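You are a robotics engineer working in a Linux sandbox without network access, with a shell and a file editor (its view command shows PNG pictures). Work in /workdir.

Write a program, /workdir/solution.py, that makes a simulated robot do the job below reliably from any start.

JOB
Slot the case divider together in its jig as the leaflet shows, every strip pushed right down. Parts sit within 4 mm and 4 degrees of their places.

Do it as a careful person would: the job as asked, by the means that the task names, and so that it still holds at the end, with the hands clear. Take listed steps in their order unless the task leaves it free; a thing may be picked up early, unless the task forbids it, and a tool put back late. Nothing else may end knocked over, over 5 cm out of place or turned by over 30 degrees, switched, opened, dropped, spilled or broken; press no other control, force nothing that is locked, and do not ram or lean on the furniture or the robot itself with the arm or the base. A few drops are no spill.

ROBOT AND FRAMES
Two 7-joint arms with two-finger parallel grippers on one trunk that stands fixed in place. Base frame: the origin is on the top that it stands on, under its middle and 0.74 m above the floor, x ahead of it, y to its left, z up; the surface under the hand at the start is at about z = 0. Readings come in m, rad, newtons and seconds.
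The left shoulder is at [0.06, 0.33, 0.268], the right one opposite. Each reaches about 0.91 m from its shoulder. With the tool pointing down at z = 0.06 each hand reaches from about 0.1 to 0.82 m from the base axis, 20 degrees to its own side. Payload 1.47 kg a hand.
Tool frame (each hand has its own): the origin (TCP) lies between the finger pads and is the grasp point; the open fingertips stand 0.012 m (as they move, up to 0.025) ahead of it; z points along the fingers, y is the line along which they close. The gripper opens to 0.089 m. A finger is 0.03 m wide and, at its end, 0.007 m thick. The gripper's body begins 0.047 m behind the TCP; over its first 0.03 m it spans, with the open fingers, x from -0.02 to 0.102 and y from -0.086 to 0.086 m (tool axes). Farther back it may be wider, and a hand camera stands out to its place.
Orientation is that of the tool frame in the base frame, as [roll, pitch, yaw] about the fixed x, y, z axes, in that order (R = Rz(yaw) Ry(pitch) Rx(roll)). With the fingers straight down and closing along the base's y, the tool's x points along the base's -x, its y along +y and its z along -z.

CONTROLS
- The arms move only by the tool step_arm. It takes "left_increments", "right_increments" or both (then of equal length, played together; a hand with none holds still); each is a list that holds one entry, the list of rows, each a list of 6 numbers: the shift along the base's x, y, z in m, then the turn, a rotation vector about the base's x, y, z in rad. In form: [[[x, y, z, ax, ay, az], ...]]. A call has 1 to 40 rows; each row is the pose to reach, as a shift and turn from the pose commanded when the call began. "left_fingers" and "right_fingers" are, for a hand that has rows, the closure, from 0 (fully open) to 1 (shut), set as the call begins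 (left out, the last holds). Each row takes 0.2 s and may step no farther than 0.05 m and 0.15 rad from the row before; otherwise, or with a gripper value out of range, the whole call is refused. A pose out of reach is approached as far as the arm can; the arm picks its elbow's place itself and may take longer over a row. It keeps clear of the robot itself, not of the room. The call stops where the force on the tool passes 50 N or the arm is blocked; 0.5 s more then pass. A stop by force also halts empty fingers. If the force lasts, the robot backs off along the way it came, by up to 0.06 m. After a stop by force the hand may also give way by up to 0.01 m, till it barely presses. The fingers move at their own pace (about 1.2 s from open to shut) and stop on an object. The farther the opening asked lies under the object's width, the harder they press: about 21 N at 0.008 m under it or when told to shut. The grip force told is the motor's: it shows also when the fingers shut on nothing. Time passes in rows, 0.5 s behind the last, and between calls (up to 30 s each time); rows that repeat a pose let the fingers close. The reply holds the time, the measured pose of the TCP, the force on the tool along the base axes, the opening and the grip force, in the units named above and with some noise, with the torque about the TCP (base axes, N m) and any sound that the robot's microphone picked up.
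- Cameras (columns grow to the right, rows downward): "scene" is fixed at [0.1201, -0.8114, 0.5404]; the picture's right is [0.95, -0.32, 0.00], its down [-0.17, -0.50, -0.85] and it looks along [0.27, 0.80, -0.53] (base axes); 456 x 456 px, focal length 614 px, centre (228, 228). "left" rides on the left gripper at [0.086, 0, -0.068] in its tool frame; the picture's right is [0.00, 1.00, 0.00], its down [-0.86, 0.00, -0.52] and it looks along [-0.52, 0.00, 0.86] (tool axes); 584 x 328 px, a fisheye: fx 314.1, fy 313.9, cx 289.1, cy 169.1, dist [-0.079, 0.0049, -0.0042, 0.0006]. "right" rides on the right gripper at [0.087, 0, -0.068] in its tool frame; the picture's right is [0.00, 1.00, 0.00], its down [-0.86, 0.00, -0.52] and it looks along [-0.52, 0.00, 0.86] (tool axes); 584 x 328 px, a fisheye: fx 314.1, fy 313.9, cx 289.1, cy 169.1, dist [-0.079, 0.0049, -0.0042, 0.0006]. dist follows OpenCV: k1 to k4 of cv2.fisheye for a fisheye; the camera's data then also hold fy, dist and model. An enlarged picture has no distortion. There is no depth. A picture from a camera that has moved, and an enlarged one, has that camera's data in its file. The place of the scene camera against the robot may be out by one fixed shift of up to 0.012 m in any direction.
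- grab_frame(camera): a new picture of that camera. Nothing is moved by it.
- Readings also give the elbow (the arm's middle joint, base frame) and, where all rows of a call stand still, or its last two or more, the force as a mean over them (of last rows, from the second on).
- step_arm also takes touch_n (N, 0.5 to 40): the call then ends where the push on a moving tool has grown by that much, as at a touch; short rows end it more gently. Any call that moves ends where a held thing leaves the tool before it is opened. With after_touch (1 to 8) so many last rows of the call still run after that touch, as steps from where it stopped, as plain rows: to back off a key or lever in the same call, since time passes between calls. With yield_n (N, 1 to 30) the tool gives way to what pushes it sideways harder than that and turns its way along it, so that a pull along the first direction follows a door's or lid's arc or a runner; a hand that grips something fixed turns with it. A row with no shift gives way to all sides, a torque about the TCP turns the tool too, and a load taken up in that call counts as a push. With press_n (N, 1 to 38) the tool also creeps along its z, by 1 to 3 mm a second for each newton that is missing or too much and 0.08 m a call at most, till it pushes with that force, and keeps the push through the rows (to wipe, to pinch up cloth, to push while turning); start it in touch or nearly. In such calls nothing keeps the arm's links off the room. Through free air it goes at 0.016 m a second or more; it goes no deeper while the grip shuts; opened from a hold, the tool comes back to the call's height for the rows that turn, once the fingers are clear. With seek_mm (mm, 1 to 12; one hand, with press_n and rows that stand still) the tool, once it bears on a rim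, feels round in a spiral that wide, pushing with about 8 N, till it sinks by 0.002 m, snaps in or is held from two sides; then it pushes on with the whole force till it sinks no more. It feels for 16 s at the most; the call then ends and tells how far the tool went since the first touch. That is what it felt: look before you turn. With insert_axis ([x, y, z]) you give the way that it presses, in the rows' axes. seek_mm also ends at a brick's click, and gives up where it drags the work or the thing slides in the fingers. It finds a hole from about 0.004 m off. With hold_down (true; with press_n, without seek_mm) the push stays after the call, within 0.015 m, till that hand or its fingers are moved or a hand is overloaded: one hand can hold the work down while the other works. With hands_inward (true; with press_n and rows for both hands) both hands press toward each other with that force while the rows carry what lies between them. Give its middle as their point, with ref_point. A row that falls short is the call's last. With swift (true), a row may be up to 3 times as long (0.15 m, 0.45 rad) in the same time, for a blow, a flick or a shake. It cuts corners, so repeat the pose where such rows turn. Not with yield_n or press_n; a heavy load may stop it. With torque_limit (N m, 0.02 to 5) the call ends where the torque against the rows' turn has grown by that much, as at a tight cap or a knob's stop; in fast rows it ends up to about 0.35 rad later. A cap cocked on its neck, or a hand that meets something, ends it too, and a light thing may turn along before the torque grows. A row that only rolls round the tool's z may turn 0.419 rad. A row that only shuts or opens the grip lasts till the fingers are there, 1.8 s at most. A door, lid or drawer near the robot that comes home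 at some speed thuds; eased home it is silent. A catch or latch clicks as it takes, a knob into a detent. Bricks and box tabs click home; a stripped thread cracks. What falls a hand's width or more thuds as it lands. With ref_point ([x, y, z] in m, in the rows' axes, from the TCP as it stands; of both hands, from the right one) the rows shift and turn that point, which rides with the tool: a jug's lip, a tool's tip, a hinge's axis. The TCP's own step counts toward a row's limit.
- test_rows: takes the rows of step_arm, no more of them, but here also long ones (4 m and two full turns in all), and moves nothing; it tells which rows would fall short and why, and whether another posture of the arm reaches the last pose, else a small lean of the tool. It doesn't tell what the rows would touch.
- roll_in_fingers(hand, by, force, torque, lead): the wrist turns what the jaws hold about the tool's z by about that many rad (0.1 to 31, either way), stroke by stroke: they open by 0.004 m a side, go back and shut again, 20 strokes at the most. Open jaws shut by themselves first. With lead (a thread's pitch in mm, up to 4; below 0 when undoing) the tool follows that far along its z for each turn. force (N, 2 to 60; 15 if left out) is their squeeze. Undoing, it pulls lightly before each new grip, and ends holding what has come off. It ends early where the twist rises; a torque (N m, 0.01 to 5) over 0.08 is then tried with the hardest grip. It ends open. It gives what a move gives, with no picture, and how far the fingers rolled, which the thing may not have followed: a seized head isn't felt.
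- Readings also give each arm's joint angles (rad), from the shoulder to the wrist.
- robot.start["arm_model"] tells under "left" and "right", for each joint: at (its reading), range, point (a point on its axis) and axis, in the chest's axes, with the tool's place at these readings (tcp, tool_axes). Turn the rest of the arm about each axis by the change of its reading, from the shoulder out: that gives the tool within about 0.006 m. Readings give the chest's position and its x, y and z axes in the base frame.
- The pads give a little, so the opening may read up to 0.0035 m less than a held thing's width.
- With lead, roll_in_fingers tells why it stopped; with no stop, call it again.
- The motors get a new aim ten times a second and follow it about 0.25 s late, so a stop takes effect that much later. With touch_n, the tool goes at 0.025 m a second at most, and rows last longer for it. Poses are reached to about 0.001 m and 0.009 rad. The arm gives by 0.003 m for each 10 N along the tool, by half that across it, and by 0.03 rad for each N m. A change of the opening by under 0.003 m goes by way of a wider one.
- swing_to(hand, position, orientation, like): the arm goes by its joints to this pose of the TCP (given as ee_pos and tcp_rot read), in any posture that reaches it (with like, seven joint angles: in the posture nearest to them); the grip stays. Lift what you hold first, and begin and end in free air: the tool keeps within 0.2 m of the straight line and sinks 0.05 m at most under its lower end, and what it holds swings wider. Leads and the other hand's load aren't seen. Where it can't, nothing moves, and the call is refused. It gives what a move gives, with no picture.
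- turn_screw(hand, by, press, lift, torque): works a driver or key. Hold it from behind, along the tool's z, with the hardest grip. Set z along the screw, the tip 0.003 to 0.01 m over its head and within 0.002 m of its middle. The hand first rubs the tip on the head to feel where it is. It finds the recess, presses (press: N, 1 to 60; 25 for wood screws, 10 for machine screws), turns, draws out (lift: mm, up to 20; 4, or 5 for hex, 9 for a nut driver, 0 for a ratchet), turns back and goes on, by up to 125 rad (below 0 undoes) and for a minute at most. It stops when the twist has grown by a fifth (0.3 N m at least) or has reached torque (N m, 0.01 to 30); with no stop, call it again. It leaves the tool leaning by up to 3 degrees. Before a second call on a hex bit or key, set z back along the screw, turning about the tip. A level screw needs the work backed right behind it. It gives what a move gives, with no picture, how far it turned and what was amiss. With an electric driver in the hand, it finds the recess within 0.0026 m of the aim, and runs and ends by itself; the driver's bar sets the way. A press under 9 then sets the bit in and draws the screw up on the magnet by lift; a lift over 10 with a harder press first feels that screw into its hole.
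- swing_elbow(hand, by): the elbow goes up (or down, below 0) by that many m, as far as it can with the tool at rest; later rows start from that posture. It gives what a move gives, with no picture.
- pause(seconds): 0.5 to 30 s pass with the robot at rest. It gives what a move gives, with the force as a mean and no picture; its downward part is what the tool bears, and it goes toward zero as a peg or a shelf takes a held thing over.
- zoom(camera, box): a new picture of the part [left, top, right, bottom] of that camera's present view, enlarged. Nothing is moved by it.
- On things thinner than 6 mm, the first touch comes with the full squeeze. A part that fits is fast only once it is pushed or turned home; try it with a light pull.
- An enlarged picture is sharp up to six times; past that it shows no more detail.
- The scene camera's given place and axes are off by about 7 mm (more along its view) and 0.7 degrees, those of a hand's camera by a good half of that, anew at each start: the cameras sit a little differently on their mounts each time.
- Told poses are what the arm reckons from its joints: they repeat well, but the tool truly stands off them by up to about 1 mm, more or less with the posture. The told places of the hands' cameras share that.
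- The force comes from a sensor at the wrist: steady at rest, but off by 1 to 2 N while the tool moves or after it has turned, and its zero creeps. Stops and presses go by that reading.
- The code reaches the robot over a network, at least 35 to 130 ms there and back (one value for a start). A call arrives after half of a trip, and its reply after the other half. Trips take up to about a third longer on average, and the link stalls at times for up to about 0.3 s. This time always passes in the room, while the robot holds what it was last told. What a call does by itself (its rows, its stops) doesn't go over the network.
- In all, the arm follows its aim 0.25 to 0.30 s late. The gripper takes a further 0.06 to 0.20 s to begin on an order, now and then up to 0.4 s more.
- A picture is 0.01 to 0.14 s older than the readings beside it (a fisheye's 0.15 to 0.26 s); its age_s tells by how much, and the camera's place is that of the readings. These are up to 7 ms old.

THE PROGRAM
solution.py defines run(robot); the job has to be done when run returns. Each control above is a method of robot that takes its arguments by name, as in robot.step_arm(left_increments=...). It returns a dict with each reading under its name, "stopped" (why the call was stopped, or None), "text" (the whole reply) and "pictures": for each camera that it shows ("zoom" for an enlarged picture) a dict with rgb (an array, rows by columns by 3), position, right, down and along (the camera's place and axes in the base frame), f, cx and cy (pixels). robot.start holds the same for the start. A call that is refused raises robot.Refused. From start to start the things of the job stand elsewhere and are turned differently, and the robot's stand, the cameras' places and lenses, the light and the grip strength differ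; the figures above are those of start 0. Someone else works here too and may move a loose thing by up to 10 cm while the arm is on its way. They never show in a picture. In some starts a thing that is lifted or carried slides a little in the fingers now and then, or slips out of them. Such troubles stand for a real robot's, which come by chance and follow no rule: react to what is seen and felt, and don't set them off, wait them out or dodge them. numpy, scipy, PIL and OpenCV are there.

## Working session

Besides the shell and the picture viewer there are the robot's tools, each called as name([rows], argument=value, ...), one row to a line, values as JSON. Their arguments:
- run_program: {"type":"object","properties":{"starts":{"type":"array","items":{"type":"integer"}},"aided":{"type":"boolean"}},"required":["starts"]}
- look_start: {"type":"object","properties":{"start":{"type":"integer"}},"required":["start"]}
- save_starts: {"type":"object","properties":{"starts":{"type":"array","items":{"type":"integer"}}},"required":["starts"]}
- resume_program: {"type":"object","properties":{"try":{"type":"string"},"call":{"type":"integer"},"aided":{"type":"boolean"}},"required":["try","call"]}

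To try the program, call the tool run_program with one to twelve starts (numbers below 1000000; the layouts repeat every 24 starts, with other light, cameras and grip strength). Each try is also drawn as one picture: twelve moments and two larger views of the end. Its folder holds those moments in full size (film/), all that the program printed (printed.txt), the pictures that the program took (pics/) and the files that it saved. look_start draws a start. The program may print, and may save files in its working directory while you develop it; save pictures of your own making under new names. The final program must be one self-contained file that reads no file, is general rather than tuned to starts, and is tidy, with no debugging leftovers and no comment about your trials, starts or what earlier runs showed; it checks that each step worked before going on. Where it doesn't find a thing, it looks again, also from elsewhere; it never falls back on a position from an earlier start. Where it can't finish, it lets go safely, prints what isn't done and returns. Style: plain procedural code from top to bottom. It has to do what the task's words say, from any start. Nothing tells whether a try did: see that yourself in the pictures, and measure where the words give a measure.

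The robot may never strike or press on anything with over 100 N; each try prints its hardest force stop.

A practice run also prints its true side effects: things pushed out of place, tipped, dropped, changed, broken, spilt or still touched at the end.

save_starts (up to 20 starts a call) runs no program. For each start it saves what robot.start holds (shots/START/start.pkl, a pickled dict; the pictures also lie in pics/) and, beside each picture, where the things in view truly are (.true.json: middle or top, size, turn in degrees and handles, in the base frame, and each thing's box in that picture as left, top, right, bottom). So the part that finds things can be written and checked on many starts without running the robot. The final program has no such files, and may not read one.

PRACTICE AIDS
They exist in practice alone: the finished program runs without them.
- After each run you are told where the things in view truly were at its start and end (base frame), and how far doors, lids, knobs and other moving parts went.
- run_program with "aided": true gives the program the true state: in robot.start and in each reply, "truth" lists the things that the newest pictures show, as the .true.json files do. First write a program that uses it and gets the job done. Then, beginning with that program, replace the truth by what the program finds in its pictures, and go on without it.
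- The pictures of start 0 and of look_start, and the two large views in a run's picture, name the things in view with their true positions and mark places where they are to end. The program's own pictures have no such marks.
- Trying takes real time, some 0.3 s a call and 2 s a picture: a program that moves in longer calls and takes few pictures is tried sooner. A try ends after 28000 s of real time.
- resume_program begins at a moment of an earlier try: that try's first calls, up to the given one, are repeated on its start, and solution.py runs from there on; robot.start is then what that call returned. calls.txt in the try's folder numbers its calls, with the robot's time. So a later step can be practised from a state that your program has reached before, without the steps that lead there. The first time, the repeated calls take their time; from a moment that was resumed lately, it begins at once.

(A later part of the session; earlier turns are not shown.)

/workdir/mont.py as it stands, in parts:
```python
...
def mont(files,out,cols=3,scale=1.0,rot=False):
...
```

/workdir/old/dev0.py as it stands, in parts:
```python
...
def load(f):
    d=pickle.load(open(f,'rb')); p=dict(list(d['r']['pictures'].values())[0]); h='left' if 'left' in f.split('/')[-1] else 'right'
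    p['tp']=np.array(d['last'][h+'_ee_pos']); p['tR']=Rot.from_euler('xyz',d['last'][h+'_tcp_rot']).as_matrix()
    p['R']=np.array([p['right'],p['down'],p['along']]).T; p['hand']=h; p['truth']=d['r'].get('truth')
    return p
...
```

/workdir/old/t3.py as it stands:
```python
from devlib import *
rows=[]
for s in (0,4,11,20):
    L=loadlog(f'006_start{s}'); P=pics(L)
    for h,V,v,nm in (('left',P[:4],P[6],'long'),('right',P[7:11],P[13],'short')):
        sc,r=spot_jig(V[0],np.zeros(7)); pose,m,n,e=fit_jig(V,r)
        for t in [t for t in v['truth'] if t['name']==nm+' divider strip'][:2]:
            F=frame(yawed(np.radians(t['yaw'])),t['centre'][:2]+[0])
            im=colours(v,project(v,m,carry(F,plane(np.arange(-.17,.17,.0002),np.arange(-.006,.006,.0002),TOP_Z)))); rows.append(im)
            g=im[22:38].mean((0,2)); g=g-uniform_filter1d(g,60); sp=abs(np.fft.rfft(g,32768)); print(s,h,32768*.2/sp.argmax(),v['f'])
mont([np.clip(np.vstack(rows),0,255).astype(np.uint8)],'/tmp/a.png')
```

```bash
cd /workdir && cat src/c_strips.py src/z_dbg.py drop.py build.sh lg.py sm.sh st.py
```

```text
# ---------------------------------------------------------------- strips seen by their top edge

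def flute_strength(grey, along, across):
    """How strongly the zigzag of a corrugated edge runs along the rows, for cells of the given size."""
    level = np.log(grey + 15)
    apart = max(1, int(round(0.0007 / across)))
    slope = np.roll(level, apart, 0) - np.roll(level, -apart, 0)
    s = np.arange(-int(2 * FLUTE / along), int(2 * FLUTE / along) + 1) * along
    window = np.cos(np.pi * s / (4 * FLUTE)) ** 2
    parts = [cv2.filter2D(slope, -1, (window * wave(2 * np.pi * s / FLUTE) / window.sum())[None])
             for wave in (np.cos, np.sin)]
    return np.hypot(*parts)


def flute_band(view, pose, xs, reach):
    """Offsets to the sides of a strip's top edge, and how strongly a fluted edge shows there."""
    ys = np.arange(-reach - 0.004, reach + 0.0041, 0.0002)
    spots = project(view, carry(pose, plane(xs, ys, 0.0)))
    strength = flute_strength(colours(view, spots).mean(2), xs[1] - xs[0], 0.0002) * in_picture(view, spots)
    return ys[20:-20], cv2.GaussianBlur(cv2.blur(strength, (1, 19)), (0, 0), 3)[20:-20]


def trace_line(view, pose, first, last, reach):
    """Moves a strip's pose sideways onto its fluted top edge. Also gives the share of that stretch that shows."""
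    xs = np.arange(first, last, 0.0004)
    ys, strength = flute_band(view, pose, xs, reach)
    side, weight = ys[strength.argmax(0)], strength.max(0)
    good = weight > max(0.025, 0.4 * np.percentile(weight, 80))
    if good.sum() < 40:
        return pose, 0.0
    x, y = xs[good], side[good]
    half = len(x) // 2
    slope = np.median((y[-half:] - y[:half]) / (x[-half:] - x[:half]))
    line = np.array([slope, np.median(y - slope * x)])
    for limit in (0.0015, 0.0008):
        near = np.abs(y - np.polyval(line, x)) < limit
        if near.sum() < 30:
            return pose, 0.0
        line = np.polyfit(x[near], y[near], 1)
    return pose @ nudge([0, line[1], 0, 0, 0, np.arctan(line[0])]), near.sum() / len(xs)


def fit_standing(view, pose, kind):
    """Refines the pose of an upright strip that is in view as a whole."""
    half = kind["half"]
    pose, _ = trace_line(view, pose, -half, half, 0.008)
    xs = np.arange(-half - 0.13, half + 0.13, 0.0004)
    strength = flute_band(view, pose, xs, 0.0006)[1].max(0)
    shown = np.minimum(strength, 0.7 * np.median(strength[np.abs(xs) < half]))
    score = uniform_filter1d(shown, int(2 * half / 0.0004) | 1, mode="constant")
    return trace_line(view, pose @ nudge([xs[score.argmax()], 0, 0, 0, 0, 0]), -half, half, 0.003)


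def spot_standing(view, middle, kind):
    """The poses of the upright strips around a place."""
    size = 0.0007
    steps = np.arange(-430, 431) * size
    spots = project(view, plane(middle[0] + steps, middle[1] + steps, TOP_Z))
    grey = colours(view, spots).mean(2)
    peaks = []
    for yaw in np.radians(np.arange(-90, 90, 2)):
        warp = cv2.getRotationMatrix2D((430, 430), np.degrees(yaw), 1.0)
        strength = flute_strength(cv2.warpAffine(grey, warp, grey.shape, borderMode=cv2.BORDER_REPLICATE), size, size)
        strength = cv2.dilate(np.sqrt(np.minimum(strength[:, ::4], 0.25)), np.ones((5, 1)))
        score = cv2.blur(strength, (int(2 * kind["half"] / size / 4) | 1, 3), borderType=cv2.BORDER_CONSTANT) ** 2
        for _ in range(6):
            row, column = np.unravel_index(score.argmax(), score.shape)
            place = yawed(yaw) @ [steps[4 * column], steps[row], TOP_Z] + [middle[0], middle[1], 0.0]
            peaks.append((score[row, column], frame(yawed(yaw), place)))
            score[max(0, row - 15):row + 15] = 0
    found = []
    for score, pose in sorted(peaks, key=lambda peak: -peak[0])[:40]:
        if score > 0.03 and all(abs(carry(inverse(other), pose[:3, 3])[1]) > 0.012 for other in found):
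            pose, share = fit_standing(view, pose, kind)
            if share > 0.5 and all(abs(carry(inverse(other), pose[:3, 3])[1]) > 0.006 for other in found):
                found.append(pose)
    return found


# ---------------------------------------------------------------- strips seen by their face

def outline(kind):
    """The corners of a strip's face, in order, as x and z."""
    half, notched = kind["half"], []
    for x in kind["slots"]:
        notched += [(x - SLOT_MOUTH, 0), (x - SLOT, SLOT_LEAD), (x - SLOT, SLOT_DEPTH),
                    (x + SLOT, SLOT_DEPTH), (x + SLOT, SLOT_LEAD), (x + SLOT_MOUTH, 0)]
    x, depth = np.array([(-half, 0)] + notched + [(half, 0), (half, HEIGHT), (-half, HEIGHT)]).T
    return np.c_[x, -depth if kind is LONG else depth - HEIGHT]


def face_wire(kind, spacing):
    corners = np.insert(outline(kind), 1, 0.0, axis=1)[::1 if kind is LONG else -1]
    return wire(list(zip(corners, np.roll(corners, -1, 0))), spacing)


def silhouette(view, pose, model):
    """A strip's outline, with each point moved to the face that bounds the strip in this view."""
    points, tangents = model
    sight = carry(inverse(pose), view["eye"][:3, 3]) - points
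    outward = np.cross(tangents, [0.0, 1.0, 0.0])
    return points - np.outer(np.sign(sight[:, 1] * (sight * outward).sum(1)), [0.0, THICK / 2, 0.0]), tangents


def edge_maps(rgb, blur):
    """For twelve directions, how clearly a sharp edge runs that way at each cell. Soft shading does not count."""
    level = np.log(rgb + 15)
    x, y = np.meshgrid(np.arange(-7, 8), np.arange(-7, 8))
    maps = []
    for angle in np.arange(12) * np.pi / 12:
        cos, sin = float(np.cos(angle)), float(np.sin(angle))
        streak = np.exp(-((x * cos + y * sin) / 4.5) ** 2 - ((y * cos - x * sin) / 0.8) ** 2)
        smooth = cv2.filter2D(level, -1, streak / streak.sum())
        gx, gy = cv2.Sobel(smooth, -1, 1, 0) / 8, cv2.Sobel(smooth, -1, 0, 1) / 8
        across, along = gy * cos - gx * sin, gx * cos + gy * sin
        sharp = np.maximum((across * (across - 1.2 * cv2.GaussianBlur(across, (0, 0), 3))).sum(2), 0)
        clear = sharp / (sharp + 5 * (along ** 2).sum(2) + 0.03 ** 2)
        maps.append(cv2.GaussianBlur(clear, (0, 0), blur))
    return np.array(maps)


def spot_face(views, pose, kind, reach, angles):
    """Searches a strip's plane for its outline, up to reach from the given pose. Gives the best pose at each angle."""
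    size = 0.0015
    count, pad = int(reach / size), int((kind["half"] + 0.01) / size) + 1
    steps = np.arange(-count - pad, count + pad + 1) * size
    middle = pose @ nudge([0, 0, -HEIGHT / 2, 0, 0, 0])
    maps, guesses = 0, []
    for view in views:
        spots = project(view, carry(middle, plane(steps, steps, 0.0)[..., [0, 2, 1]]))
        maps = maps + edge_maps(colours(view, spots), 1.0) * in_picture(view, spots) / len(views)
    points, tangents = face_wire(kind, 0.006)
    for angle in angles:
        turned = nudge([0, 0, 0, 0, angle, 0]) @ nudge([0, 0, HEIGHT / 2, 0, 0, 0])
        cells = np.rint(carry(turned, points) / size).astype(int) + pad
        along = tangents @ turned[:3, :3].T
        ways = np.rint(np.arctan2(along[:, 2], along[:, 0]) * 12 / np.pi).astype(int) % 12
        score = sum(maps[way, z:z + 2 * count + 1, x:x + 2 * count + 1] for way, (x, _, z) in zip(ways, cells))
        row, column = np.unravel_index(score.argmax(), score.shape)
        shift = nudge([(column - count) * size, 0, (row - count) * size, 0, 0, 0])
        guesses.append((score[row, column] / len(points), middle @ shift @ turned))
    return guesses


def leading(guesses, count, possible=lambda pose: True):
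    """The possible poses with the best scores, leaving out those that repeat a better one."""
    poses = []
    for _, pose in sorted(guesses, key=lambda guess: -guess[0]):
        if not any(close(way, other, 0.005, 0.06) for way in both_ways(pose) for other in poses) and possible(pose):
            poses.append(pose)
        if len(poses) == count:
            break
    return poses


def fit_face(views, pose, kind, spread, solids=()):
    """Refines a strip's pose from its outline. Also gives the share of the outline that agrees."""
    def misses(trial):
        return np.concatenate([edge_misses(view, pose @ nudge(trial), model, edges)
                               for view, model, edges in zip(views, models, found)])

    models = [silhouette(view, pose, face_wire(kind, 0.003)) for view in views]
    values = np.zeros(6)
    for reach in (0.004, 0.003, 0.002, 0.002):
        found = [find_edges(view, pose @ nudge(values), model, list(solids), reach)
                 for view, model in zip(views, models)]
        values = solve(misses, values, spread, reach / 3)
    return pose @ nudge(values), (np.abs(misses(values)) < 0.0012).sum() / (len(views) * len(models[0][0]))


# ---------------------------------------------------------------- a strip that lies anyhow

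def support(view, points, tangents):
    """How clearly the picture shows an edge running that way at each point, and how much each point counts."""
    if "edges" not in view:
        view["edges"] = edge_maps(view["rgb"].astype(np.float32), 1.2)
    spots = project(view, points)
    along = project(view, points + 1e-3 * tangents) - spots
    ways = np.rint(np.arctan2(along[..., 1], along[..., 0]) * 12 / np.pi).astype(int) % 12
    inside = in_picture(view, spots)
    cells = np.rint(spots * inside[..., None]).astype(int)
    return view["edges"][ways, cells[..., 1], cells[..., 0]] * inside, np.minimum(np.linalg.norm(along, axis=-1), 3)


def mean_support(views, points, tangents):
    values, weights = np.array([support(view, points, tangents) for view in views]).swapaxes(0, 1)
    return (values * weights).sum((0, -1)) / weights.sum((0, -1))


def sight_fans(view):
    """For each straight line in an enlarged picture, the directions from the camera to its two ends."""
    level = np.uint8(255 * np.sqrt(view["rgb"] / 255))
    lines = [cv2.createLineSegmentDetector(0, scale, 0.7, 1.2).detect(np.ascontiguousarray(level[..., channel]))[0]
             for channel, scale in ((0, 0.6), (0, 0.28), (2, 0.35))]
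    ends = np.vstack([np.zeros((0, 2, 2))] + [found.reshape(-1, 2, 2) for found in lines if found is not None])
    ends = ends[np.linalg.norm(ends[:, 1] - ends[:, 0], axis=1) > 28]
    flat = (ends - [view["cx"] - 0.5, view["cy"] - 0.5]) / view["f"]
    return np.insert(flat, 2, 1.0, axis=2) @ view["eye"][:3, :3].T


def unit(vectors):
    return vectors / (np.linalg.norm(vectors, axis=-1, keepdims=True) + 1e-12)


def space_lines(views, middle, solids):
    """Straight edges in space that the views agree on and that belong to nothing known, as middles and directions."""
    fans, pieces = [sight_fans(view) for view in views], [np.zeros((0, 2, 3))]
    for first, second in combinations(range(len(views)), 2):
        eye, other_eye = views[first]["eye"][:3, 3], views[second]["eye"][:3, 3]
        own, normals = (unit(np.cross(fans[k][:, 0], fans[k][:, 1])) for k in (first, second))
        i, j = np.nonzero(np.abs(own @ normals.T) < 0.985)
        depths = (normals[j] @ (other_eye - eye))[:, None] / np.einsum("nek,nk->ne", fans[first][i], normals[j])
        ends = eye + fans[first][i] * depths[..., None]
        seen, edges = unit(ends - other_eye), unit(fans[second][j])
        way = edges[:, 1] - edges[:, 0]
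        shares = np.einsum("nek,nk->ne", seen - edges[:, :1], way) / (way ** 2).sum(1)[:, None]
        overlap = np.ptp(np.clip(shares, 0, 1), axis=1) > 0.4 * np.minimum(np.ptp(shares, axis=1), 1)
        near = (np.linalg.norm(ends - middle, axis=2) < 0.3) & (ends[..., 2] > -0.004) & (ends[..., 2] < 0.25)
        pieces.append(ends[overlap & near.all(1)])
    ends = np.vstack(pieces)
    if not len(ends):
        return []
    points = ends[:, :1] + np.linspace(0, 1, 12)[:, None] * (ends[:, 1:] - ends[:, :1])
    ways, lengths = unit(ends[:, 1] - ends[:, 0]), np.linalg.norm(ends[:, 1] - ends[:, 0], axis=1)
    scores = mean_support(views, points, ways[:, None]) * np.minimum(lengths / 0.1, 1) ** 0.2
    scores *= (clearance(points[:, ::3], solids) > 0.002).mean(1) > 0.2
    lines = []
    while len(lines) < 120 and scores.max(initial=0) > 0.2:
        point, way = ends[scores.argmax()].mean(0), ways[scores.argmax()]
        lines.append((point, way))
        scores[np.linalg.norm(np.cross(ends - point, way), axis=2).max(1) < 0.004] = 0
    return lines


def poses_on_line(views, point, way, kind):
    """The best poses of a strip that has one long edge on the given line, with their scores."""
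    across = unit(np.cross(way, [0.001, 0.0, 1.0]))
    sides = np.array([turn(way * angle) @ across for angle in np.radians(np.arange(0, 360, 1.2))])
    far = point + HEIGHT * sides[:, None] + np.linspace(-0.08, 0.08, 17)[:, None] * way
    rolls = mean_support(views, far, way) * (far[:, 8, 2] > -0.003)
    (points, tangents), poses = face_wire(kind, 0.014), []
    shifts = np.arange(0.02 - kind["half"], kind["half"] - 0.02, 0.002)
    for _ in range(3):
        side = sides[rolls.argmax()]
        rolls[sides @ side > 0.99] = 0
        for up, top in ((-side, point), (side, point + HEIGHT * side)):
            pose = frame(np.c_[way, np.cross(up, way), up], top)
            scores = mean_support(views, carry(pose, points) + shifts[:, None, None] * way, tangents @ pose[:3, :3].T)
            poses.append((scores.max(), shifted(pose, shifts[scores.argmax()] * way)))
    return poses


def face_points(kind, spacing):
    xs = np.linspace(-kind["half"], kind["half"], int(2 * kind["half"] / spacing) + 1)
    return plane(xs, np.linspace(-HEIGHT, 0, int(HEIGHT / spacing) + 1), 0.0)[..., [0, 2, 1]].reshape(-1, 3)


def likeness(views, pose, kind, solids):
    """How clearly a strip's long edges, ends and slots all show, less the clutter on its face, where not hidden."""
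    xs = np.arange(0.015 - kind["half"], kind["half"], 0.03)
    face = carry(pose, plane(xs, np.linspace(0.012 - HEIGHT, -0.012, 15), 0.0)[..., [0, 2, 1]].reshape(-1, 3))
    model = face_wire(kind, 0.004)
    edges, ends = np.abs(model[1][:, 0]) > 0.9, np.isclose(np.abs(model[0][:, 0]), kind["half"])
    parts, total, weight = np.array([edges, ends, ~edges & ~ends]), 0.0, 0.0
    for view in views:
        points, tangents = silhouette(view, pose, model)
        values, weights = support(view, carry(pose, points), tangents @ pose[:3, :3].T)
        shown = ~hidden(view, carry(pose, points), solids)
        weights *= 0.2 + abs(unit(view["eye"][:3, 3] - pose[:3, 3]) @ pose[:3, 1])
        level = np.log(colours(view, project(view, face[None]))[0] + 15)[~hidden(view, face, solids)]
        clutter = np.minimum(np.abs(level - np.median(level, 0)).max(1), 0.4).mean() if len(level) else 0.0
        total += parts @ ((values - clutter) * weights * shown)
        weight += parts @ (weights * (0.25 + 0.75 * shown))
    return np.cbrt(np.maximum(total / weight, 0).prod())


def spot_loose(views, middle, kind, solids):
    """The pose of a strip that is none of the known things, from several views, and its score."""
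    def possible(pose):
        points = carry(pose, face_points(kind, 0.016))
        sunk = clearance(points, solids) < 0.0045 * abs(pose[2, 2]) - 0.001
        return points[:, 2].min() > -0.005 and sunk.mean() < 0.4

    guesses = [guess for line in space_lines(views, middle, solids) for guess in poses_on_line(views, *line, kind)]
    poses, best = leading(guesses, 24, possible), (0.0, None)
    for floor in (0.0, BOARD_Z):
        flat = frame(turn([np.pi / 2, 0, 0]), [middle[0], middle[1] - HEIGHT / 2, floor + THICK / 2])
        poses += leading(spot_face(views, flat, kind, 0.16, np.arange(0, 2 * np.pi, 0.02)), 5, possible)
    for pose in poses:
        pose, _ = fit_face(views, pose, kind, [0.01] * 3 + [0.1] * 3, solids)
        score = likeness(views, pose, kind, solids) * possible(pose)
        ALL.append((score, pose))  #DBG
        if score > best[0]:
            best = (score, pose)
    return best
ALL = []  #DBG


import pickle as _pk, time as _time, traceback as _tb
class _Log:
    def __init__(s, robot):
        s.r = robot; s.Refused = robot.Refused; s.start = robot.start; s.log = [('start', {}, s.pack(robot.start))]
    def pack(s, r):
        d = dict(r)
        d['pictures'] = {k: dict(v, rgb=cv2.imencode('.png', np.ascontiguousarray(v['rgb']))[1]) for k, v in (r.get('pictures') or {}).items()}
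        return d
    def __getattr__(s, name):
        def call(**kw):
            try:
                r = getattr(s.r, name)(**kw)
            except s.Refused as e:
                print('   REFUSED', name, e); raise
            s.log.append((name, kw, s.pack(r)))
            if name in ('step_arm', 'swing_to'):
                for h in ('left', 'right'):
                    if h + '_increments' in kw or kw.get('hand') == h:
                        print('  .', name[:4], h[0], r['clock'], r[h+'_ee_pos'], 'F', r[h+'_wrist_force'], 'T', r[h+'_torque'], 'gap', r[h+'_finger_gap'], *[l[:150] for l in r['text'].split('\n') if not l.startswith(('left_','right_','clock','chest')) and 'allow a turn' not in l])
            return r
        return call
_run = run
def run(robot):
    global LOG
    LOG = _Log(robot)
    import builtins
    out = open('log.txt', 'w')
    def _p(*a):
        builtins.print(f'[{len(LOG.log)-1}]', *a, file=out, flush=True)
        if str(a[0]).startswith(('DONE', 'Done', 'Not done', 'Traceback')): builtins.print(*a)
    globals()['print'] = _p
    np.set_printoptions(precision=4, suppress=True, linewidth=200)
    try:
        _run(LOG)
    except Exception:
        print(_tb.format_exc())
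    finally:
        _pk.dump(LOG.log, open('log.pkl', 'wb'))

def truth(cell, kind, pose):
    near = carry(pose, [0, 0, -0.04])
    T = [t for t in LOG.log[-1][2].get('truth') or [] if t['name'] == kind['name'] + ' divider strip']
    if T:
        t = min(T, key=lambda t: np.linalg.norm(t['centre'] - near))
        print('   truth', t['centre'], t['yaw'], t['tilt'], t['foot_top_z'], 'mine-truth mm', ((near - t['centre']) * 1000).round(1))

def dump(cell, kind, near):
    c = {k: v for k, v in cell.items() if k != 'robot'}
    c['lens'] = {h: dict(l, rgb=np.zeros_like(l['rgb'])) for h, l in c['lens'].items()}
    c['now'] = dict(c['now'], pictures={})
    print('DUMP', kind['name'], near)
    _pk.dump((c, kind, near), open(f'cell{len(LOG.log)-1}.pkl', 'wb'))

# practice only: lets go of strips somewhere on their way
_steer, _fetch = steer, fetch
_D = {'n': -1, 'rng': None, 'left': None}
def fetch(cell, kind):
    _D['left'] = None
    _fetch(cell, kind)
    if _D['rng'] is None:
        _D['rng'] = np.random.default_rng(int(cell['lens']['left']['rgb'].astype(np.int64).sum()) + SEED)
        _D['which'] = _D['rng'].choice(WHICH, COUNT, replace=False)
    _D['n'] += 1
    _D['left'] = _D['rng'].uniform(0.07, 0.60 if kind is LONG else 0.44) if _D['n'] in _D['which'] else None
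def steer(cell, strip, other=None, step=0.03, **options):
    if _D['left'] is not None:
        here = held(cell); s = span(here, strip)
        length = np.linalg.norm(s[:3]) + 0.06 * np.linalg.norm(s[3:])
        if length > _D['left']:
            f = _D['left'] / length; _D['left'] = None
            v = _D['rng'].uniform(0.008, 0.028); d = 5 * v / length
            f = max(0.0, f - d * 0.6)
            _steer(cell, stepped(here, s * f), None, step)
            print('INJECT', _D['n'], round(f, 2), round(v, 3))
            hand = cell['hold']['hand']
            row = span(cell['aim'][hand], stepped(here, s * min(1, f + d)) @ inverse(cell['hold']['pose']))
            row *= min(1, 0.7 / (np.linalg.norm(row[3:]) + 1e-9))
            cell['now'] = cell['robot'].step_arm(**{hand + '_increments': [np.outer(np.arange(1, 6) / 5, row).tolist()], hand + '_fingers': 0.8 if cell['hold']['width'] < 0.01 else 0.0})
            cell['aim'][hand] = tool(cell, hand)
            return False
        _D['left'] -= length
    return _steer(cell, strip, other, step, **options)
_pick_up = pick_up
def pick_up(cell, plan):
    _pick_up(cell, plan)
    _D['left'] = _D['rng'].uniform(0.03, 0.5) if _D['rng'].uniform() < 0.3 else None
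#!/bin/bash
cd /workdir
if [ "$1" = final ]; then cat src/[a-y]_*.py | grep -v '#DBG' > solution.py; else cat src/[a-y]_*.py $1 src/z_dbg.py > solution.py; fi
python3 -c "import ast;ast.parse(open('solution.py').read())"; wc -l solution.py; date
import sys,re
d,a,b=sys.argv[1],int(sys.argv[2]),int(sys.argv[3]); pat=sys.argv[4] if len(sys.argv)>4 else ''
n=0
for l in open(f'/workdir/runs/{d}/log.txt'):
    m=re.match(r'\[(\d+)\]',l)
    if m and a<=int(m.group(1))<=b and re.search(pat,l):
        l=re.sub(r'stops so far: \d+, the hardest at \d+ N','',l)
        l=re.sub(r'stopped in row (\d+) \(\w+ hand\): the force on the tool changed.*',r'TOUCH',l)
        l=re.sub(r'\s+',' ',l.replace(',','').replace('None','').replace('. step','').replace('[ ','['))
        l=re.sub(r'(?<!\d)0\.','.',l); print(l[:170]); n+=1
        if n>=70: print('...'); break
date; for d in $(ls runs | grep ^$1); do echo $d inj $(grep -c INJECT runs/$d/log.txt) dumps $(grep -c DUMP runs/$d/log.txt) plans $(grep -c PLAN runs/$d/log.txt) ho $(grep -c HANDOVER runs/$d/log.txt) meas $(grep -c MEASURE runs/$d/log.txt); python3 lg.py $d 0 9999 'leant|REFUSED|HANDOVER F|left the tool|out of reach|passed|blocked' | sed 's/F \[.*gap/gap/' | cut -c1-140 | head -6; done
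import pickle,sys,numpy as np
for d in sys.argv[1:]:
    L=pickle.load(open(f'runs/{d}/log.pkl','rb')); last={}
    for i,(n,kw,r) in enumerate(L):
        for t in r.get('truth') or []:
            if 'stand' in t['name'] or 'leaflet' in t['name']:
                p=np.r_[t['centre'][:2],t['yaw']/500]
                if t['name'] in last and np.abs(p-last[t['name']]).max()>0.005: print(d,i,t['name'],((p-last[t['name']])*[1000,1000,500]).round())
                last[t['name']]=p
```

```bash
cd /workdir && python3 st.py 032_start30 032_start28 032_start26 032_start29 032_start25; python3 lg.py 032_start30 275 300
```

```text
032_start30 294 short strip stand [-16.  16.  -2.]
032_start30 320 short strip stand [ 1.  8. -2.]
032_start30 321 short strip stand [-23. -23.  -7.]
032_start30 342 short strip stand [ 0. -6.  0.]
032_start30 343 short strip stand [ 0. -6.  0.]
032_start30 452 short strip stand [0. 8. 0.]
032_start28 215 long strip stand [ 3. 19. -7.]
032_start28 237 long strip stand [ 3. 25. -7.]
032_start26 515 short strip stand [-3. 11. -4.]
032_start29 389 short strip stand [  0. -11.   2.]
032_start25 119 long strip stand [ 1.  5. -4.]
[275] r 584.3 [.3444 -.0778 .3341] F [.2 .0 .4] T [-.02 .03 -.01] gap .0888 
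[276] . swin r 589.4 [.2178 -.3399 .3462] F [.4 .3 .2] T [-.03 .07 -.03] gap .0888 
[278] . swin r 594.4 [.2968 -.4775 .3209] F [.0 -.1 .4] T [-.01 .0 -.01] gap .0888 
[280] . swin r 596.0 [.3816 -.4026 .3339] F [-.1 .2 .4] T [-.03 -.01 -.01] gap .0888 
[282] . swin r 597.8 [.3957 -.2956 .3336] F [.1 .0 .3] T [-.01 .0 -.01] gap .0888 
[284] . swin r 599.3 [.3242 -.2285 .3332] F [.1 .0 .0] T [-.01 .01 -.01] gap .0888 
[285] truth [.292 -.34 .063] 11.0 37 [.03 .096] mine-truth mm [-3.6 2.8 .6] 
[285] LOOSE short [.2904 -.3359 .04 ] 5 .49 [.2884 -.3372 .0636] [-.98 -.2 -. ] [.12 -.58 .8 ] 
[286] . swin l 616.8 [.3393 .5002 .3602] F [-.3 .2 -.1] T [-.04 -.05 .0] gap .0888 
[287] . swin r 618.9 [.3399 -.5004 .3604] F [.1 .1 .0] T [-.02 .02 .0] gap .0888 
[288] PLAN 629 0 right cost .95 opening .043 local [-.03 .004 -.013 -.6 -. . ] lean [.03 .01 . .2 ] 
[289] r 624.5 [.2615 -.3569 .2391] F [.0 .0 .3] T [.0 .0 .0] gap .0428 
[290] r 629.6 [.2618 -.3573 .1271] F [.1 .0 .2] T [.0 .02 .0] gap .0428 
[291] r 632.0 [.2616 -.3561 .0876] F [.1 .0 -.1] T [.0 .01 .0] gap .0428 
[292] r 639.4 [.2603 -.3549 .0906] F [-1.6 .1 4.6] T [.21 .06 .05] gap .0237 
[293] r 642.1 [.2604 -.3581 .1279] F [.1 .4 -4.8] T [.16 .12 .02] gap .0221 
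[294] r 643.7 [.2604 -.3585 .1277] F [.0 .0 -.1] T [.0 .0 .0] gap .02 
[294] DUMP short [.2895 -.3497 .1002] 
[295] . swin l 644.5 [.3393 .5002 .3602] F [-.2 -.2 .1] T [.02 -.04 .01] gap .0888 
[296] r 646.5 [.2604 -.3577 .2421] F [-.1 -.1 .2] T [.01 -.02 .0] gap .02 
[297] r 648.3 [.2605 -.3577 .2419] F [.0 .1 .0] T [-.01 -.01 .0] gap .0883 
[298] . swin r 653.4 [.2171 -.3538 .3455] F [.1 .2 .1] T [-.02 .03 -.01] gap .0883 
[300] . swin r 658.0 [.2953 -.4909 .3209] F [-.2 .2 .2] T [-.04 -.02 -.01] gap .0883 
```

```bash
cd /workdir && cat mont.py | head -30; ls runs/032_start30 | head; ls runs/032_start30/pics | sed -n 1,200p | tr '\n' ' '
```

```text
import sys, numpy as np
from PIL import Image
def mont(files,out,cols=3,scale=1.0,rot=False):
    ims=[Image.open(f).convert('RGB') if isinstance(f,str) else Image.fromarray(f) for f in files]
    if rot: ims=[i.rotate(180) for i in ims]
    ims=[i.resize((int(i.width*scale),int(i.height*scale)),Image.LANCZOS) for i in ims]
    w=max(i.width for i in ims); h=max(i.height for i in ims)
    cols=min(cols,len(ims))
    M=Image.new('RGB',(w*cols,h*((len(ims)+cols-1)//cols)))
    for k,i in enumerate(ims): M.paste(i,((k%cols)*w,(k//cols)*h))
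    M.save(out)
if __name__=='__main__':
    mont(sys.argv[4:],sys.argv[1],int(sys.argv[2]),float(sys.argv[3]))
calls.txt
cell151.pkl
cell176.pkl
cell260.pkl
cell294.pkl
cell322.pkl
cell344.pkl
cell369.pkl
cell397.pkl
cell454.pkl
000_left.json 000_left.png 000_right.json 000_right.png 000_scene.json 000_scene.png 007_zoom.json 007_zoom.png 009_zoom.json 009_zoom.png 012_zoom.json 012_zoom.png 014_zoom.json 014_zoom.png 019_zoom.json 019_zoom.png 023_zoom.json 023_zoom.png 028_zoom.json 028_zoom.png 030_zoom.json 030_zoom.png 033_zoom.json 033_zoom.png 035_zoom.json 035_zoom.png 040_zoom.json 040_zoom.png 043_zoom.json 043_zoom.png 046_zoom.json 046_zoom.png 053_zoom.json 053_zoom.png 065_zoom.json 065_zoom.png 067_zoom.json 067_zoom.png 069_zoom.json 069_zoom.png 072_zoom.json 072_zoom.png 074_zoom.json 074_zoom.png 079_zoom.json 079_zoom.png 081_zoom.json 081_zoom.png 084_zoom.json 084_zoom.png 086_zoom.json 086_zoom.png 088_zoom.json 088_zoom.png 119_zoom.json 119_zoom.png 142_zoom.json 142_zoom.png 144_zoom.json 144_zoom.png 151_zoom.json 151_zoom.png 172_zoom.json 172_zoom.png 175_zoom.json 175_zoom.png 185_zoom.json 185_zoom.png 188_zoom.json 188_zoom.png 190_zoom.json 190_zoom.png 192_zoom.json 192_zoom.png 194_zoom.json 194_zoom.png 213_zoom.json 213_zoom.png 215_zoom.json 215_zoom.png 217_zoom.json 217_zoom.png 220_zoom.json 220_zoom.png 222_zoom.json 222_zoom.png 251_zoom.json 251_zoom.png 264_zoom.json 264_zoom.png 291_zoom.json 291_zoom.png 293_zoom.json 293_zoom.png 304_zoom.json 304_zoom.png 306_zoom.json 306_zoom.png 308_zoom.json 308_zoom.png 311_zoom.json 311_zoom.png 313_zoom.json 313_zoom.png 317_zoom.json 317_zoom.png 320_zoom.json 320_zoom.png 322_zoom.json 322_zoom.png 324_zoom.json 324_zoom.png 326_zoom.json 326_zoom.png 341_zoom.json 341_zoom.png 343_zoom.json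 343_zoom.png 345_zoom.json 345_zoom.png 347_zoom.json 347_zoom.png 350_zoom.json 350_zoom.png 372_zoom.json 372_zoom.png 374_zoom.json 374_zoom.png 376_zoom.json 376_zoom.png 378_zoom.json 378_zoom.png 380_zoom.json 380_zoom.png 395_zoom.json 395_zoom.png 397_zoom.json 397_zoom.png 399_zoom.json 399_zoom.png 401_zoom.json 401_zoom.png 403_zoom.json 403_zoom.png 420_zoom.json 420_zoom.png 422_zoom.json 422_zoom.png 424_zoom.json 424_zoom.png 427_zoom.json 427_zoom.png 429_zoom.json 429_zoom.png 450_zoom.json 450_zoom.png 452_zoom.json 452_zoom.png 454_zoom.json 454_zoom.png 456_zoom.json 456_zoom.png 458_zoom.json 458_zoom.png 474_zoom.json 474_zoom.png 496_zoom.json 496_zoom.png 499_zoom.json 499_zoom.png 501_zoom.json 501_zoom.png 510_zoom.json 510_zoom.png 512_zoom.json 512_zoom.png 514_zoom.json 514_zoom.png 516_zoom.json 516_zoom.png 518_zoom.json 518_zoom.png 532_zoom.json 532_zoom.png 555_zoom.json 555_zoom.png 557_zoom.json 557_zoom.png 568_zoom.json 568_zoom.png 570_zoom.json 570_zoom.png 572_zoom.json 572_zoom.png 574_zoom.json 574_zoom.png 576_zoom.json 576_zoom.png 582_zoom.json 582_zoom.png 
```

```bash
cd /workdir && cat > pv.py <<'EOF'
import sys,pickle,cv2,numpy as np
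from mont import mont
d=sys.argv[1]; L=pickle.load(open(f'runs/{d}/log.pkl','rb'))
a,b=int(sys.argv[2]),int(sys.argv[3])
ims=[cv2.imdecode(p['rgb'],1) for i,(n,kw,r) in enumerate(L) if a<=i<=b and n in('zoom','grab_frame') for p in r['pictures'].values()]
mont(ims,'pics/v.png',3,float(sys.argv[4]) if len(sys.argv)>4 else 0.5); print(len(ims),ims[0].shape)
EOF
python3 pv.py 032_start30 276 299 0.55
```

```text
6 (584, 584, 3)
```

View /workdir/pics/v.png

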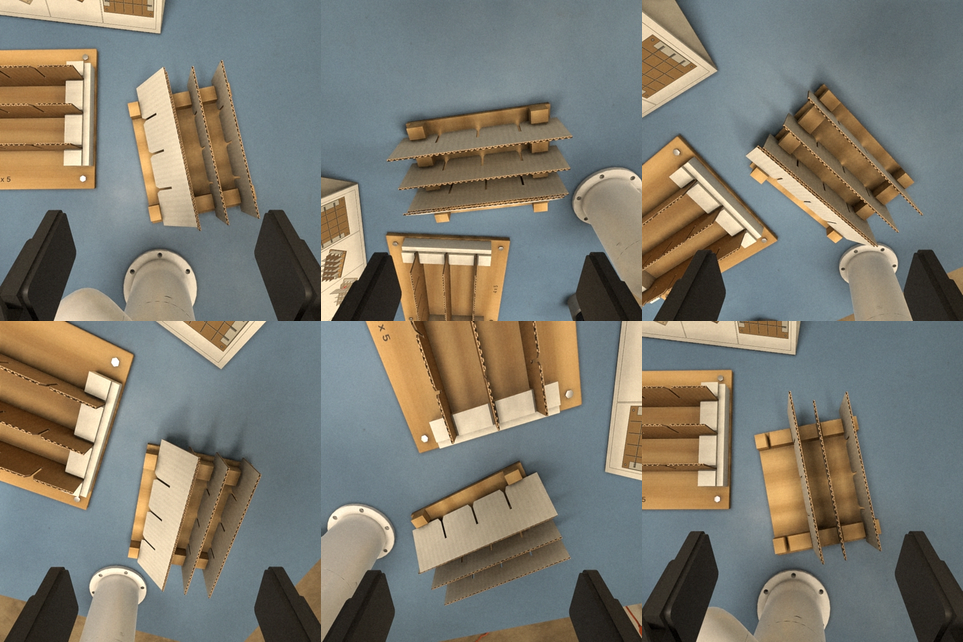

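```bash
cd /workdir && python3 lg.py 032_start30 294 460 'truth|LOOSE|PLAN|DUMP|HANDOVER|INJECT|SURVEY|MEASURE'; python3 lg.py 032_start28 180 245 'truth|LOOSE|PLAN|DUMP|HANDOVER|INJECT|SURVEY|MEASURE|step l'
```

```text
[294] DUMP short [.2895 -.3497 .1002] 
[307] truth [.279 -.39 .052] 10.0 4 [.012 .092] mine-truth mm [1.3 2.3 1.9] 
[307] LOOSE short [.2895 -.3497 .04 ] 5 .36 [.2803 -.3877 .0539] [-.98 -.18 -. ] [-.02 .07 1. ] 
[316] PLAN 12 6 right cost 8.23 opening .064 local [-.134 -.008 -.003 .837 -.837 -.404] lean [.74 -.86 . -.23] 
[322] DUMP short [.248 -.3879 .0799] 
[335] truth [.264 -.364 .074] 2.0 5 [.034 .114] mine-truth mm [-3.8 1.3 1.5] 
[335] LOOSE short [.248 -.3879 .04 ] 5 .38 [.2602 -.3627 .0755] [1. .05 . ] [-. -.08 1. ] 
[338] PLAN 1162 0 right cost .04 opening .029 local [.03 .002 -.012 -.3 . -. ] lean [-.22 -.01 -. .04] 
[344] DUMP short [.2605 -.3652 .0821] 
[357] truth [.264 -.323 .038] 2.0 90 [.036 .039] mine-truth mm [-2.1 .4 2.6] 
[357] LOOSE short [.2605 -.3652 .04 ] 5 .44 [.2619 -.3226 .0406] [-1. -.05 -. ] [-.05 1. .04] 
[360] PLAN 150 0 right cost 2.27 opening .043 local [-.09 -.004 -.013 .6 -. -. ] lean [-.93 -.04 -. .05] 
[367] INJECT 3 .73 .023 
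[369] DUMP short [.2604 -.0004 .2593] 
[381] truth [.246 -.018 .062] -3.0 89 [.0 .124] mine-truth mm [-3.4 1.8 3.4] 
[381] LOOSE short [.2604 -.0004 .04 ] 5 .65 [.2426 -.0162 .0654] [.86 -.04 .5 ] [.01 1. .05] 
[386] PLAN 422 2 right cost 2.52 opening .088 local [-. -.017 -.039 1.514 -. . ] lean [-.02 -.53 -. -.04] 
[395] INJECT 3 .15 .017 
[397] DUMP short [.3218 -.0021 .2595] 
[409] truth [.268 .003 .071] .0 90 [.0 .141] mine-truth mm [-3.4 .3 1.5] 
[409] LOOSE short [.3218 -.0021 .04 ] 5 .6 [.2646 .0033 .0725] [.81 . .58] [-.02 1. .02] 
[412] PLAN 560 0 left cost 2.45 opening .043 local [.09 -.004 -.013 .6 -. -. ] lean [-.99 -.42 -. -.32] 
[424] MEASURE .6472602739726028 [.0033 -. -.0119 . -.1136 . ] 
[424] truth [.359 .039 .168] .0 7 [.113 .223] mine-truth mm [-.7 .3 6. ] 
[445] SURVEY [(array([.2563 -.3615]) 2.0) (array([.2565 -.4117]) 2.1) (array([.2611 -.4524]) 2.0)] 
[448] SURVEY [(array([.2565 -.3609]) 2.2) (array([.2574 -.4112]) 2.2) (array([.2617 -.4519]) 2.1)] 
[450] truth [.254 -.369 .052] 2.0 5 [.012 .092] mine-truth mm [2.5 8.1 . ] 
[454] DUMP short [.2569 -.362 .1627] 
[180] l 403.3 [.3602 .1977 .19] F [.0 -.1 -.1] T [.01 .0 .0] gap .0027 
[180] INJECT 2 .28 .018 
[181] l 404.9 [.3599 .1078 .1902] F [.1 -.1 -.1] T [.01 .01 -.01] gap .0179 heard: thud 
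[182] l 406.4 [.3607 .1079 .19] F [.0 .0 -.1] T [.0 -.01 .0] gap .0201 
[182] DUMP long [.3598 .1076 .1622] 
[184] l 409.7 [.3601 .1084 .2404] F [-.1 .1 .1] T [-.01 -.02 .0] gap .0201 
[185] l 411.5 [.3603 .1083 .2405] F [-.1 .0 .0] T [.0 -.02 -.01] gap .0889 
[195] truth [.36 .231 .038] 1.0 90 [.036 .039] mine-truth mm [.1 .2 1.2] 
[195] LOOSE long [.3598 .1076 .04 ] 5 .66 [.3601 .2312 .0392] [-1. -.01 -. ] [-.01 1. -.02] 
[197] l 444.4 [.3964 -.0043 .3377] F [.1 -.2 -.1] T [.04 .03 .0] gap .0889 
[207] truth [.36 .231 .038] 1.0 90 [.036 .039] mine-truth mm [.1 -.1 .7] 
[207] LOOSE long [.3601 .2312 .04 ] 5 .67 [.3601 .2309 .0387] [-1. -.01 -. ] [-.01 1. .01] 
[210] PLAN 284 0 left cost 2.24 opening .030 local [-.06 -.009 .004 .6 -. . ] lean [-.96 -.01 -. .01] 
[211] l 484.7 [.2997 .306 .2402] F [-.6 .5 .4] T [.02 -.04 .09] gap .0304 
[212] l 492.1 [.2992 .3067 .0703] F [-.2 .0 -.1] T [-.02 -.02 .02] gap .0304 
[213] l 494.6 [.2994 .2737 .0478] F [.1 .1 .0] T [-.01 .01 -.02] gap .0304 
[214] l 497.6 [.2994 .2745 .0525] F [-.2 -.3 3.9] T [-.42 -.2 .03] gap .0095 
[215] l 500.5 [.297 .3058 .0719] F [-.7 -3.4 3.5] T [-.33 -.17 -.25] gap .0049 
[216] l 502.1 [.297 .3058 .0716] F [.1 -.1 .1] T [.02 .02 -.01] gap .0201 
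[216] DUMP long [.3575 .266 .0489] 
[218] l 505.4 [.2975 .3079 .2396] F [.2 .1 .0] T [.0 .02 -.02] gap .0201 
[219] l 507.3 [.2975 .3078 .2394] F [.1 .1 .0] T [-.01 .01 -.01] gap .0885 
[229] truth [.359 .265 .038] -1.0 90 [.036 .039] mine-truth mm [-. -.8 .2] 
[229] LOOSE long [.3575 .266 .04 ] 5 .67 [.359 .2642 .0382] [1. -.01 . ] [.01 1. .01] 
[232] PLAN 340 0 left cost 2.22 opening .030 local [-.06 -.009 .004 .6 -. . ] lean [-.96 .01 . -.01] 
[233] l 547.2 [.2996 .3407 .2405] F [.4 .2 .2] T [.01 .03 -.05] gap .0296 
[234] l 554.7 [.3001 .3409 .071] F [.1 -.1 .1] T [.03 .0 -.01] gap .03 
[235] l 557.1 [.299 .3085 .0477] F [.0 .0 -.1] T [-.01 .01 .0] gap .0296 
[236] l 560.4 [.2993 .3092 .0526] F [-1.0 .4 5.5] T [-.39 -.18 -.06] gap .0091 
[237] l 563.2 [.2984 .3405 .0728] F [-1.0 -2.7 2.9] T [-.37 -.17 -.23] gap .0046 
[238] l 565.0 [.2983 .3429 .1683] F [.0 .2 -.5] T [-.05 .0 .0] gap .0027 
[239] l 568.3 [.2989 .0398 .2831] F [.1 .2 -.2] T [-.02 .01 -.01] gap .0027 
[240] l 572.0 [.3008 .0001 .3064] F [.6 -.3 -.3] T [.05 .09 -.01] gap .0027 
[243] l 577.6 [.3003 -.0498 .2084] F [.8 -.2 -.1] T [.03 .12 .0] gap .0027 
[244] MEASURE .88268156424581 [.0014 . .0046 -. -.0371 . ] 
[244] truth [.36 -.05 .157] .0 2 [.112 .202] mine-truth mm [.2 -.1 .2] 
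[245] l 582.7 [.3609 .0121 .2106] F [.5 -.2 -.6] T [.04 .08 -.01] gap .0027 
```

```bash
cd /workdir && python3 lg.py 032_start25 60 260 'truth|LOOSE|PLAN|DUMP|HANDOVER|INJECT|SURVEY|MEASURE|Not'; python3 pv.py 032_start25 180 200 0.55; cat t12.py; ls data | wc -l; ls cand | wc -l
```

```text
[70] MEASURE .8463687150837989 [-.0002 . -.0018 -. .0013 . ] 
[70] truth [.36 -.05 .163] .0 0 [.123 .204] mine-truth mm [.3 .7 .8] 
[91] SURVEY [(array([.4278 .2641]) -8.1) (array([.4337 .3087]) -8.1)] 
[93] truth [.426 .263 .052] -8.0 0 [.012 .092] mine-truth mm [1.8 1.1 -. ] 
[97] INJECT 1 .4 .013 
[99] DUMP long [.3609 .264 .162 ] 
[112] truth [.397 .291 .063] -8.0 37 [.03 .096] mine-truth mm [-.1 -.6 .9] 
[112] LOOSE long [.3609 .264 .04 ] 5 .63 [.3969 .2904 .0639] [-.99 .14 . ] [.08 .57 .82] 
[115] PLAN 860 0 left cost .61 opening .029 local [-.142 -.002 -.012 .3 -. . ] lean [-.31 .04 . -.14] 
[125] INJECT 1 .36 .017 
[127] DUMP long [.3605 .0909 .1623] 
[140] truth [.348 .179 .023] -5.0 69 [.0 .046] mine-truth mm [-. -.4 1.3] 
[140] LOOSE long [.3605 .0909 .04 ] 5 .67 [.348 .1786 .0243] [-.99 .09 -.05] [.06 .93 .37] 
[152] truth [.348 .179 .023] -5.0 69 [.0 .046] mine-truth mm [-.4 -.6 1. ] 
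[152] LOOSE long [.348 .1786 .04 ] 5 .69 [.3476 .1784 .024 ] [-.99 .09 -.05] [.06 .92 .39] 
[155] PLAN 244 0 left cost 1.66 opening .030 local [-.03 -.009 .004 .6 -. . ] lean [-.58 .01 . -.1 ] 
[164] INJECT 1 .33 .016 
[166] DUMP long [.3563 .0581 .159 ] 
[179] truth [.345 .159 .009] -4.0 92 [.0 .019] mine-truth mm [.3 -.3 2.7] 
[179] LOOSE long [.3563 .0581 .04 ] 5 .71 [.3453 .1587 .0117] [-1. .06 -.05] [.06 1. -.04] 
[191] truth [.345 .159 .009] -4.0 92 [.0 .019] mine-truth mm [-.1 .2 2.1] 
[191] LOOSE long [.3453 .1587 .04 ] 5 .7 [.3449 .1592 .0111] [-1. .06 -.04] [.07 1. -.04] 
[193] Not done with 1 of 7 strips put in: a long strip lies where the fingers cannot get at it 
5 (584, 584, 3)
from t3 import *
import os
for f in sorted(glob.glob('data/%s*.pkl'%(sys.argv[1] if sys.argv[1:] else ''))):
    if re.search(r'start12_[3-7]|start6_(2[3-9]|3)',f): continue
    V,S,kn,mid,T,cell=pickle.load(open(f,'rb')); kind=LONG if kn=='long' else SHORT
    sc,pose=max(pickle.load(open('cand/'+os.path.basename(f),'rb')),key=lambda c:c[0])
    if pose[2,2]>0.99: continue
    cell.update(tried=[],hold=None); cell.setdefault('shoulder',{h:np.array([.06,.33*SIDE[h],.268]) for h in SIDE})
    t0=time.time(); P=plan_grips(cell,kind,pose,STEPS[len(cell['placed'])][1]); t1=time.time()
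    s='%s %d n%d t%.1f'%(f[5:-4],np.degrees(np.arccos(pose[2,2])),len(P),t1-t0)
    if P:
        p=P[0]; g=inverse(p['pose']); cell['hold']=p; h=p['hand']
        cell['now']={h+'_ee_pos':p['grip'][:3,3],h+'_tcp_rot':Rotation.from_matrix(p['grip'][:3,:3]).as_euler('xyz')}
        s+=' %s c%.1f w%.2f at %.2f z%s slant %.1f lean %s'%(h[0],p['cost'],p['width'],g[0,3],g[:3,2].round(1),np.linalg.norm(span(p['grip']@p['pose'],p['strip'])[3:]),lean_and_twist(cell,h,p['grip'])[[0,1,3]].round(1))
        s+=' out %s t%.1f'%((way_out(cell)*25)[:2].round(1),time.time()-t1); t1=time.time()
        if not p['ready']:
            st,way,grip=meeting(cell); s+=' meet %s %s t%.1f'%(lean_and_twist(cell,h,st@g)[[0,1,3]].round(1),lean_and_twist(cell,OTHER[h],st@way@grip)[[0,1,3]].round(1),time.time()-t1)
    print(re.sub(r' +',' ',s))
138
138
```

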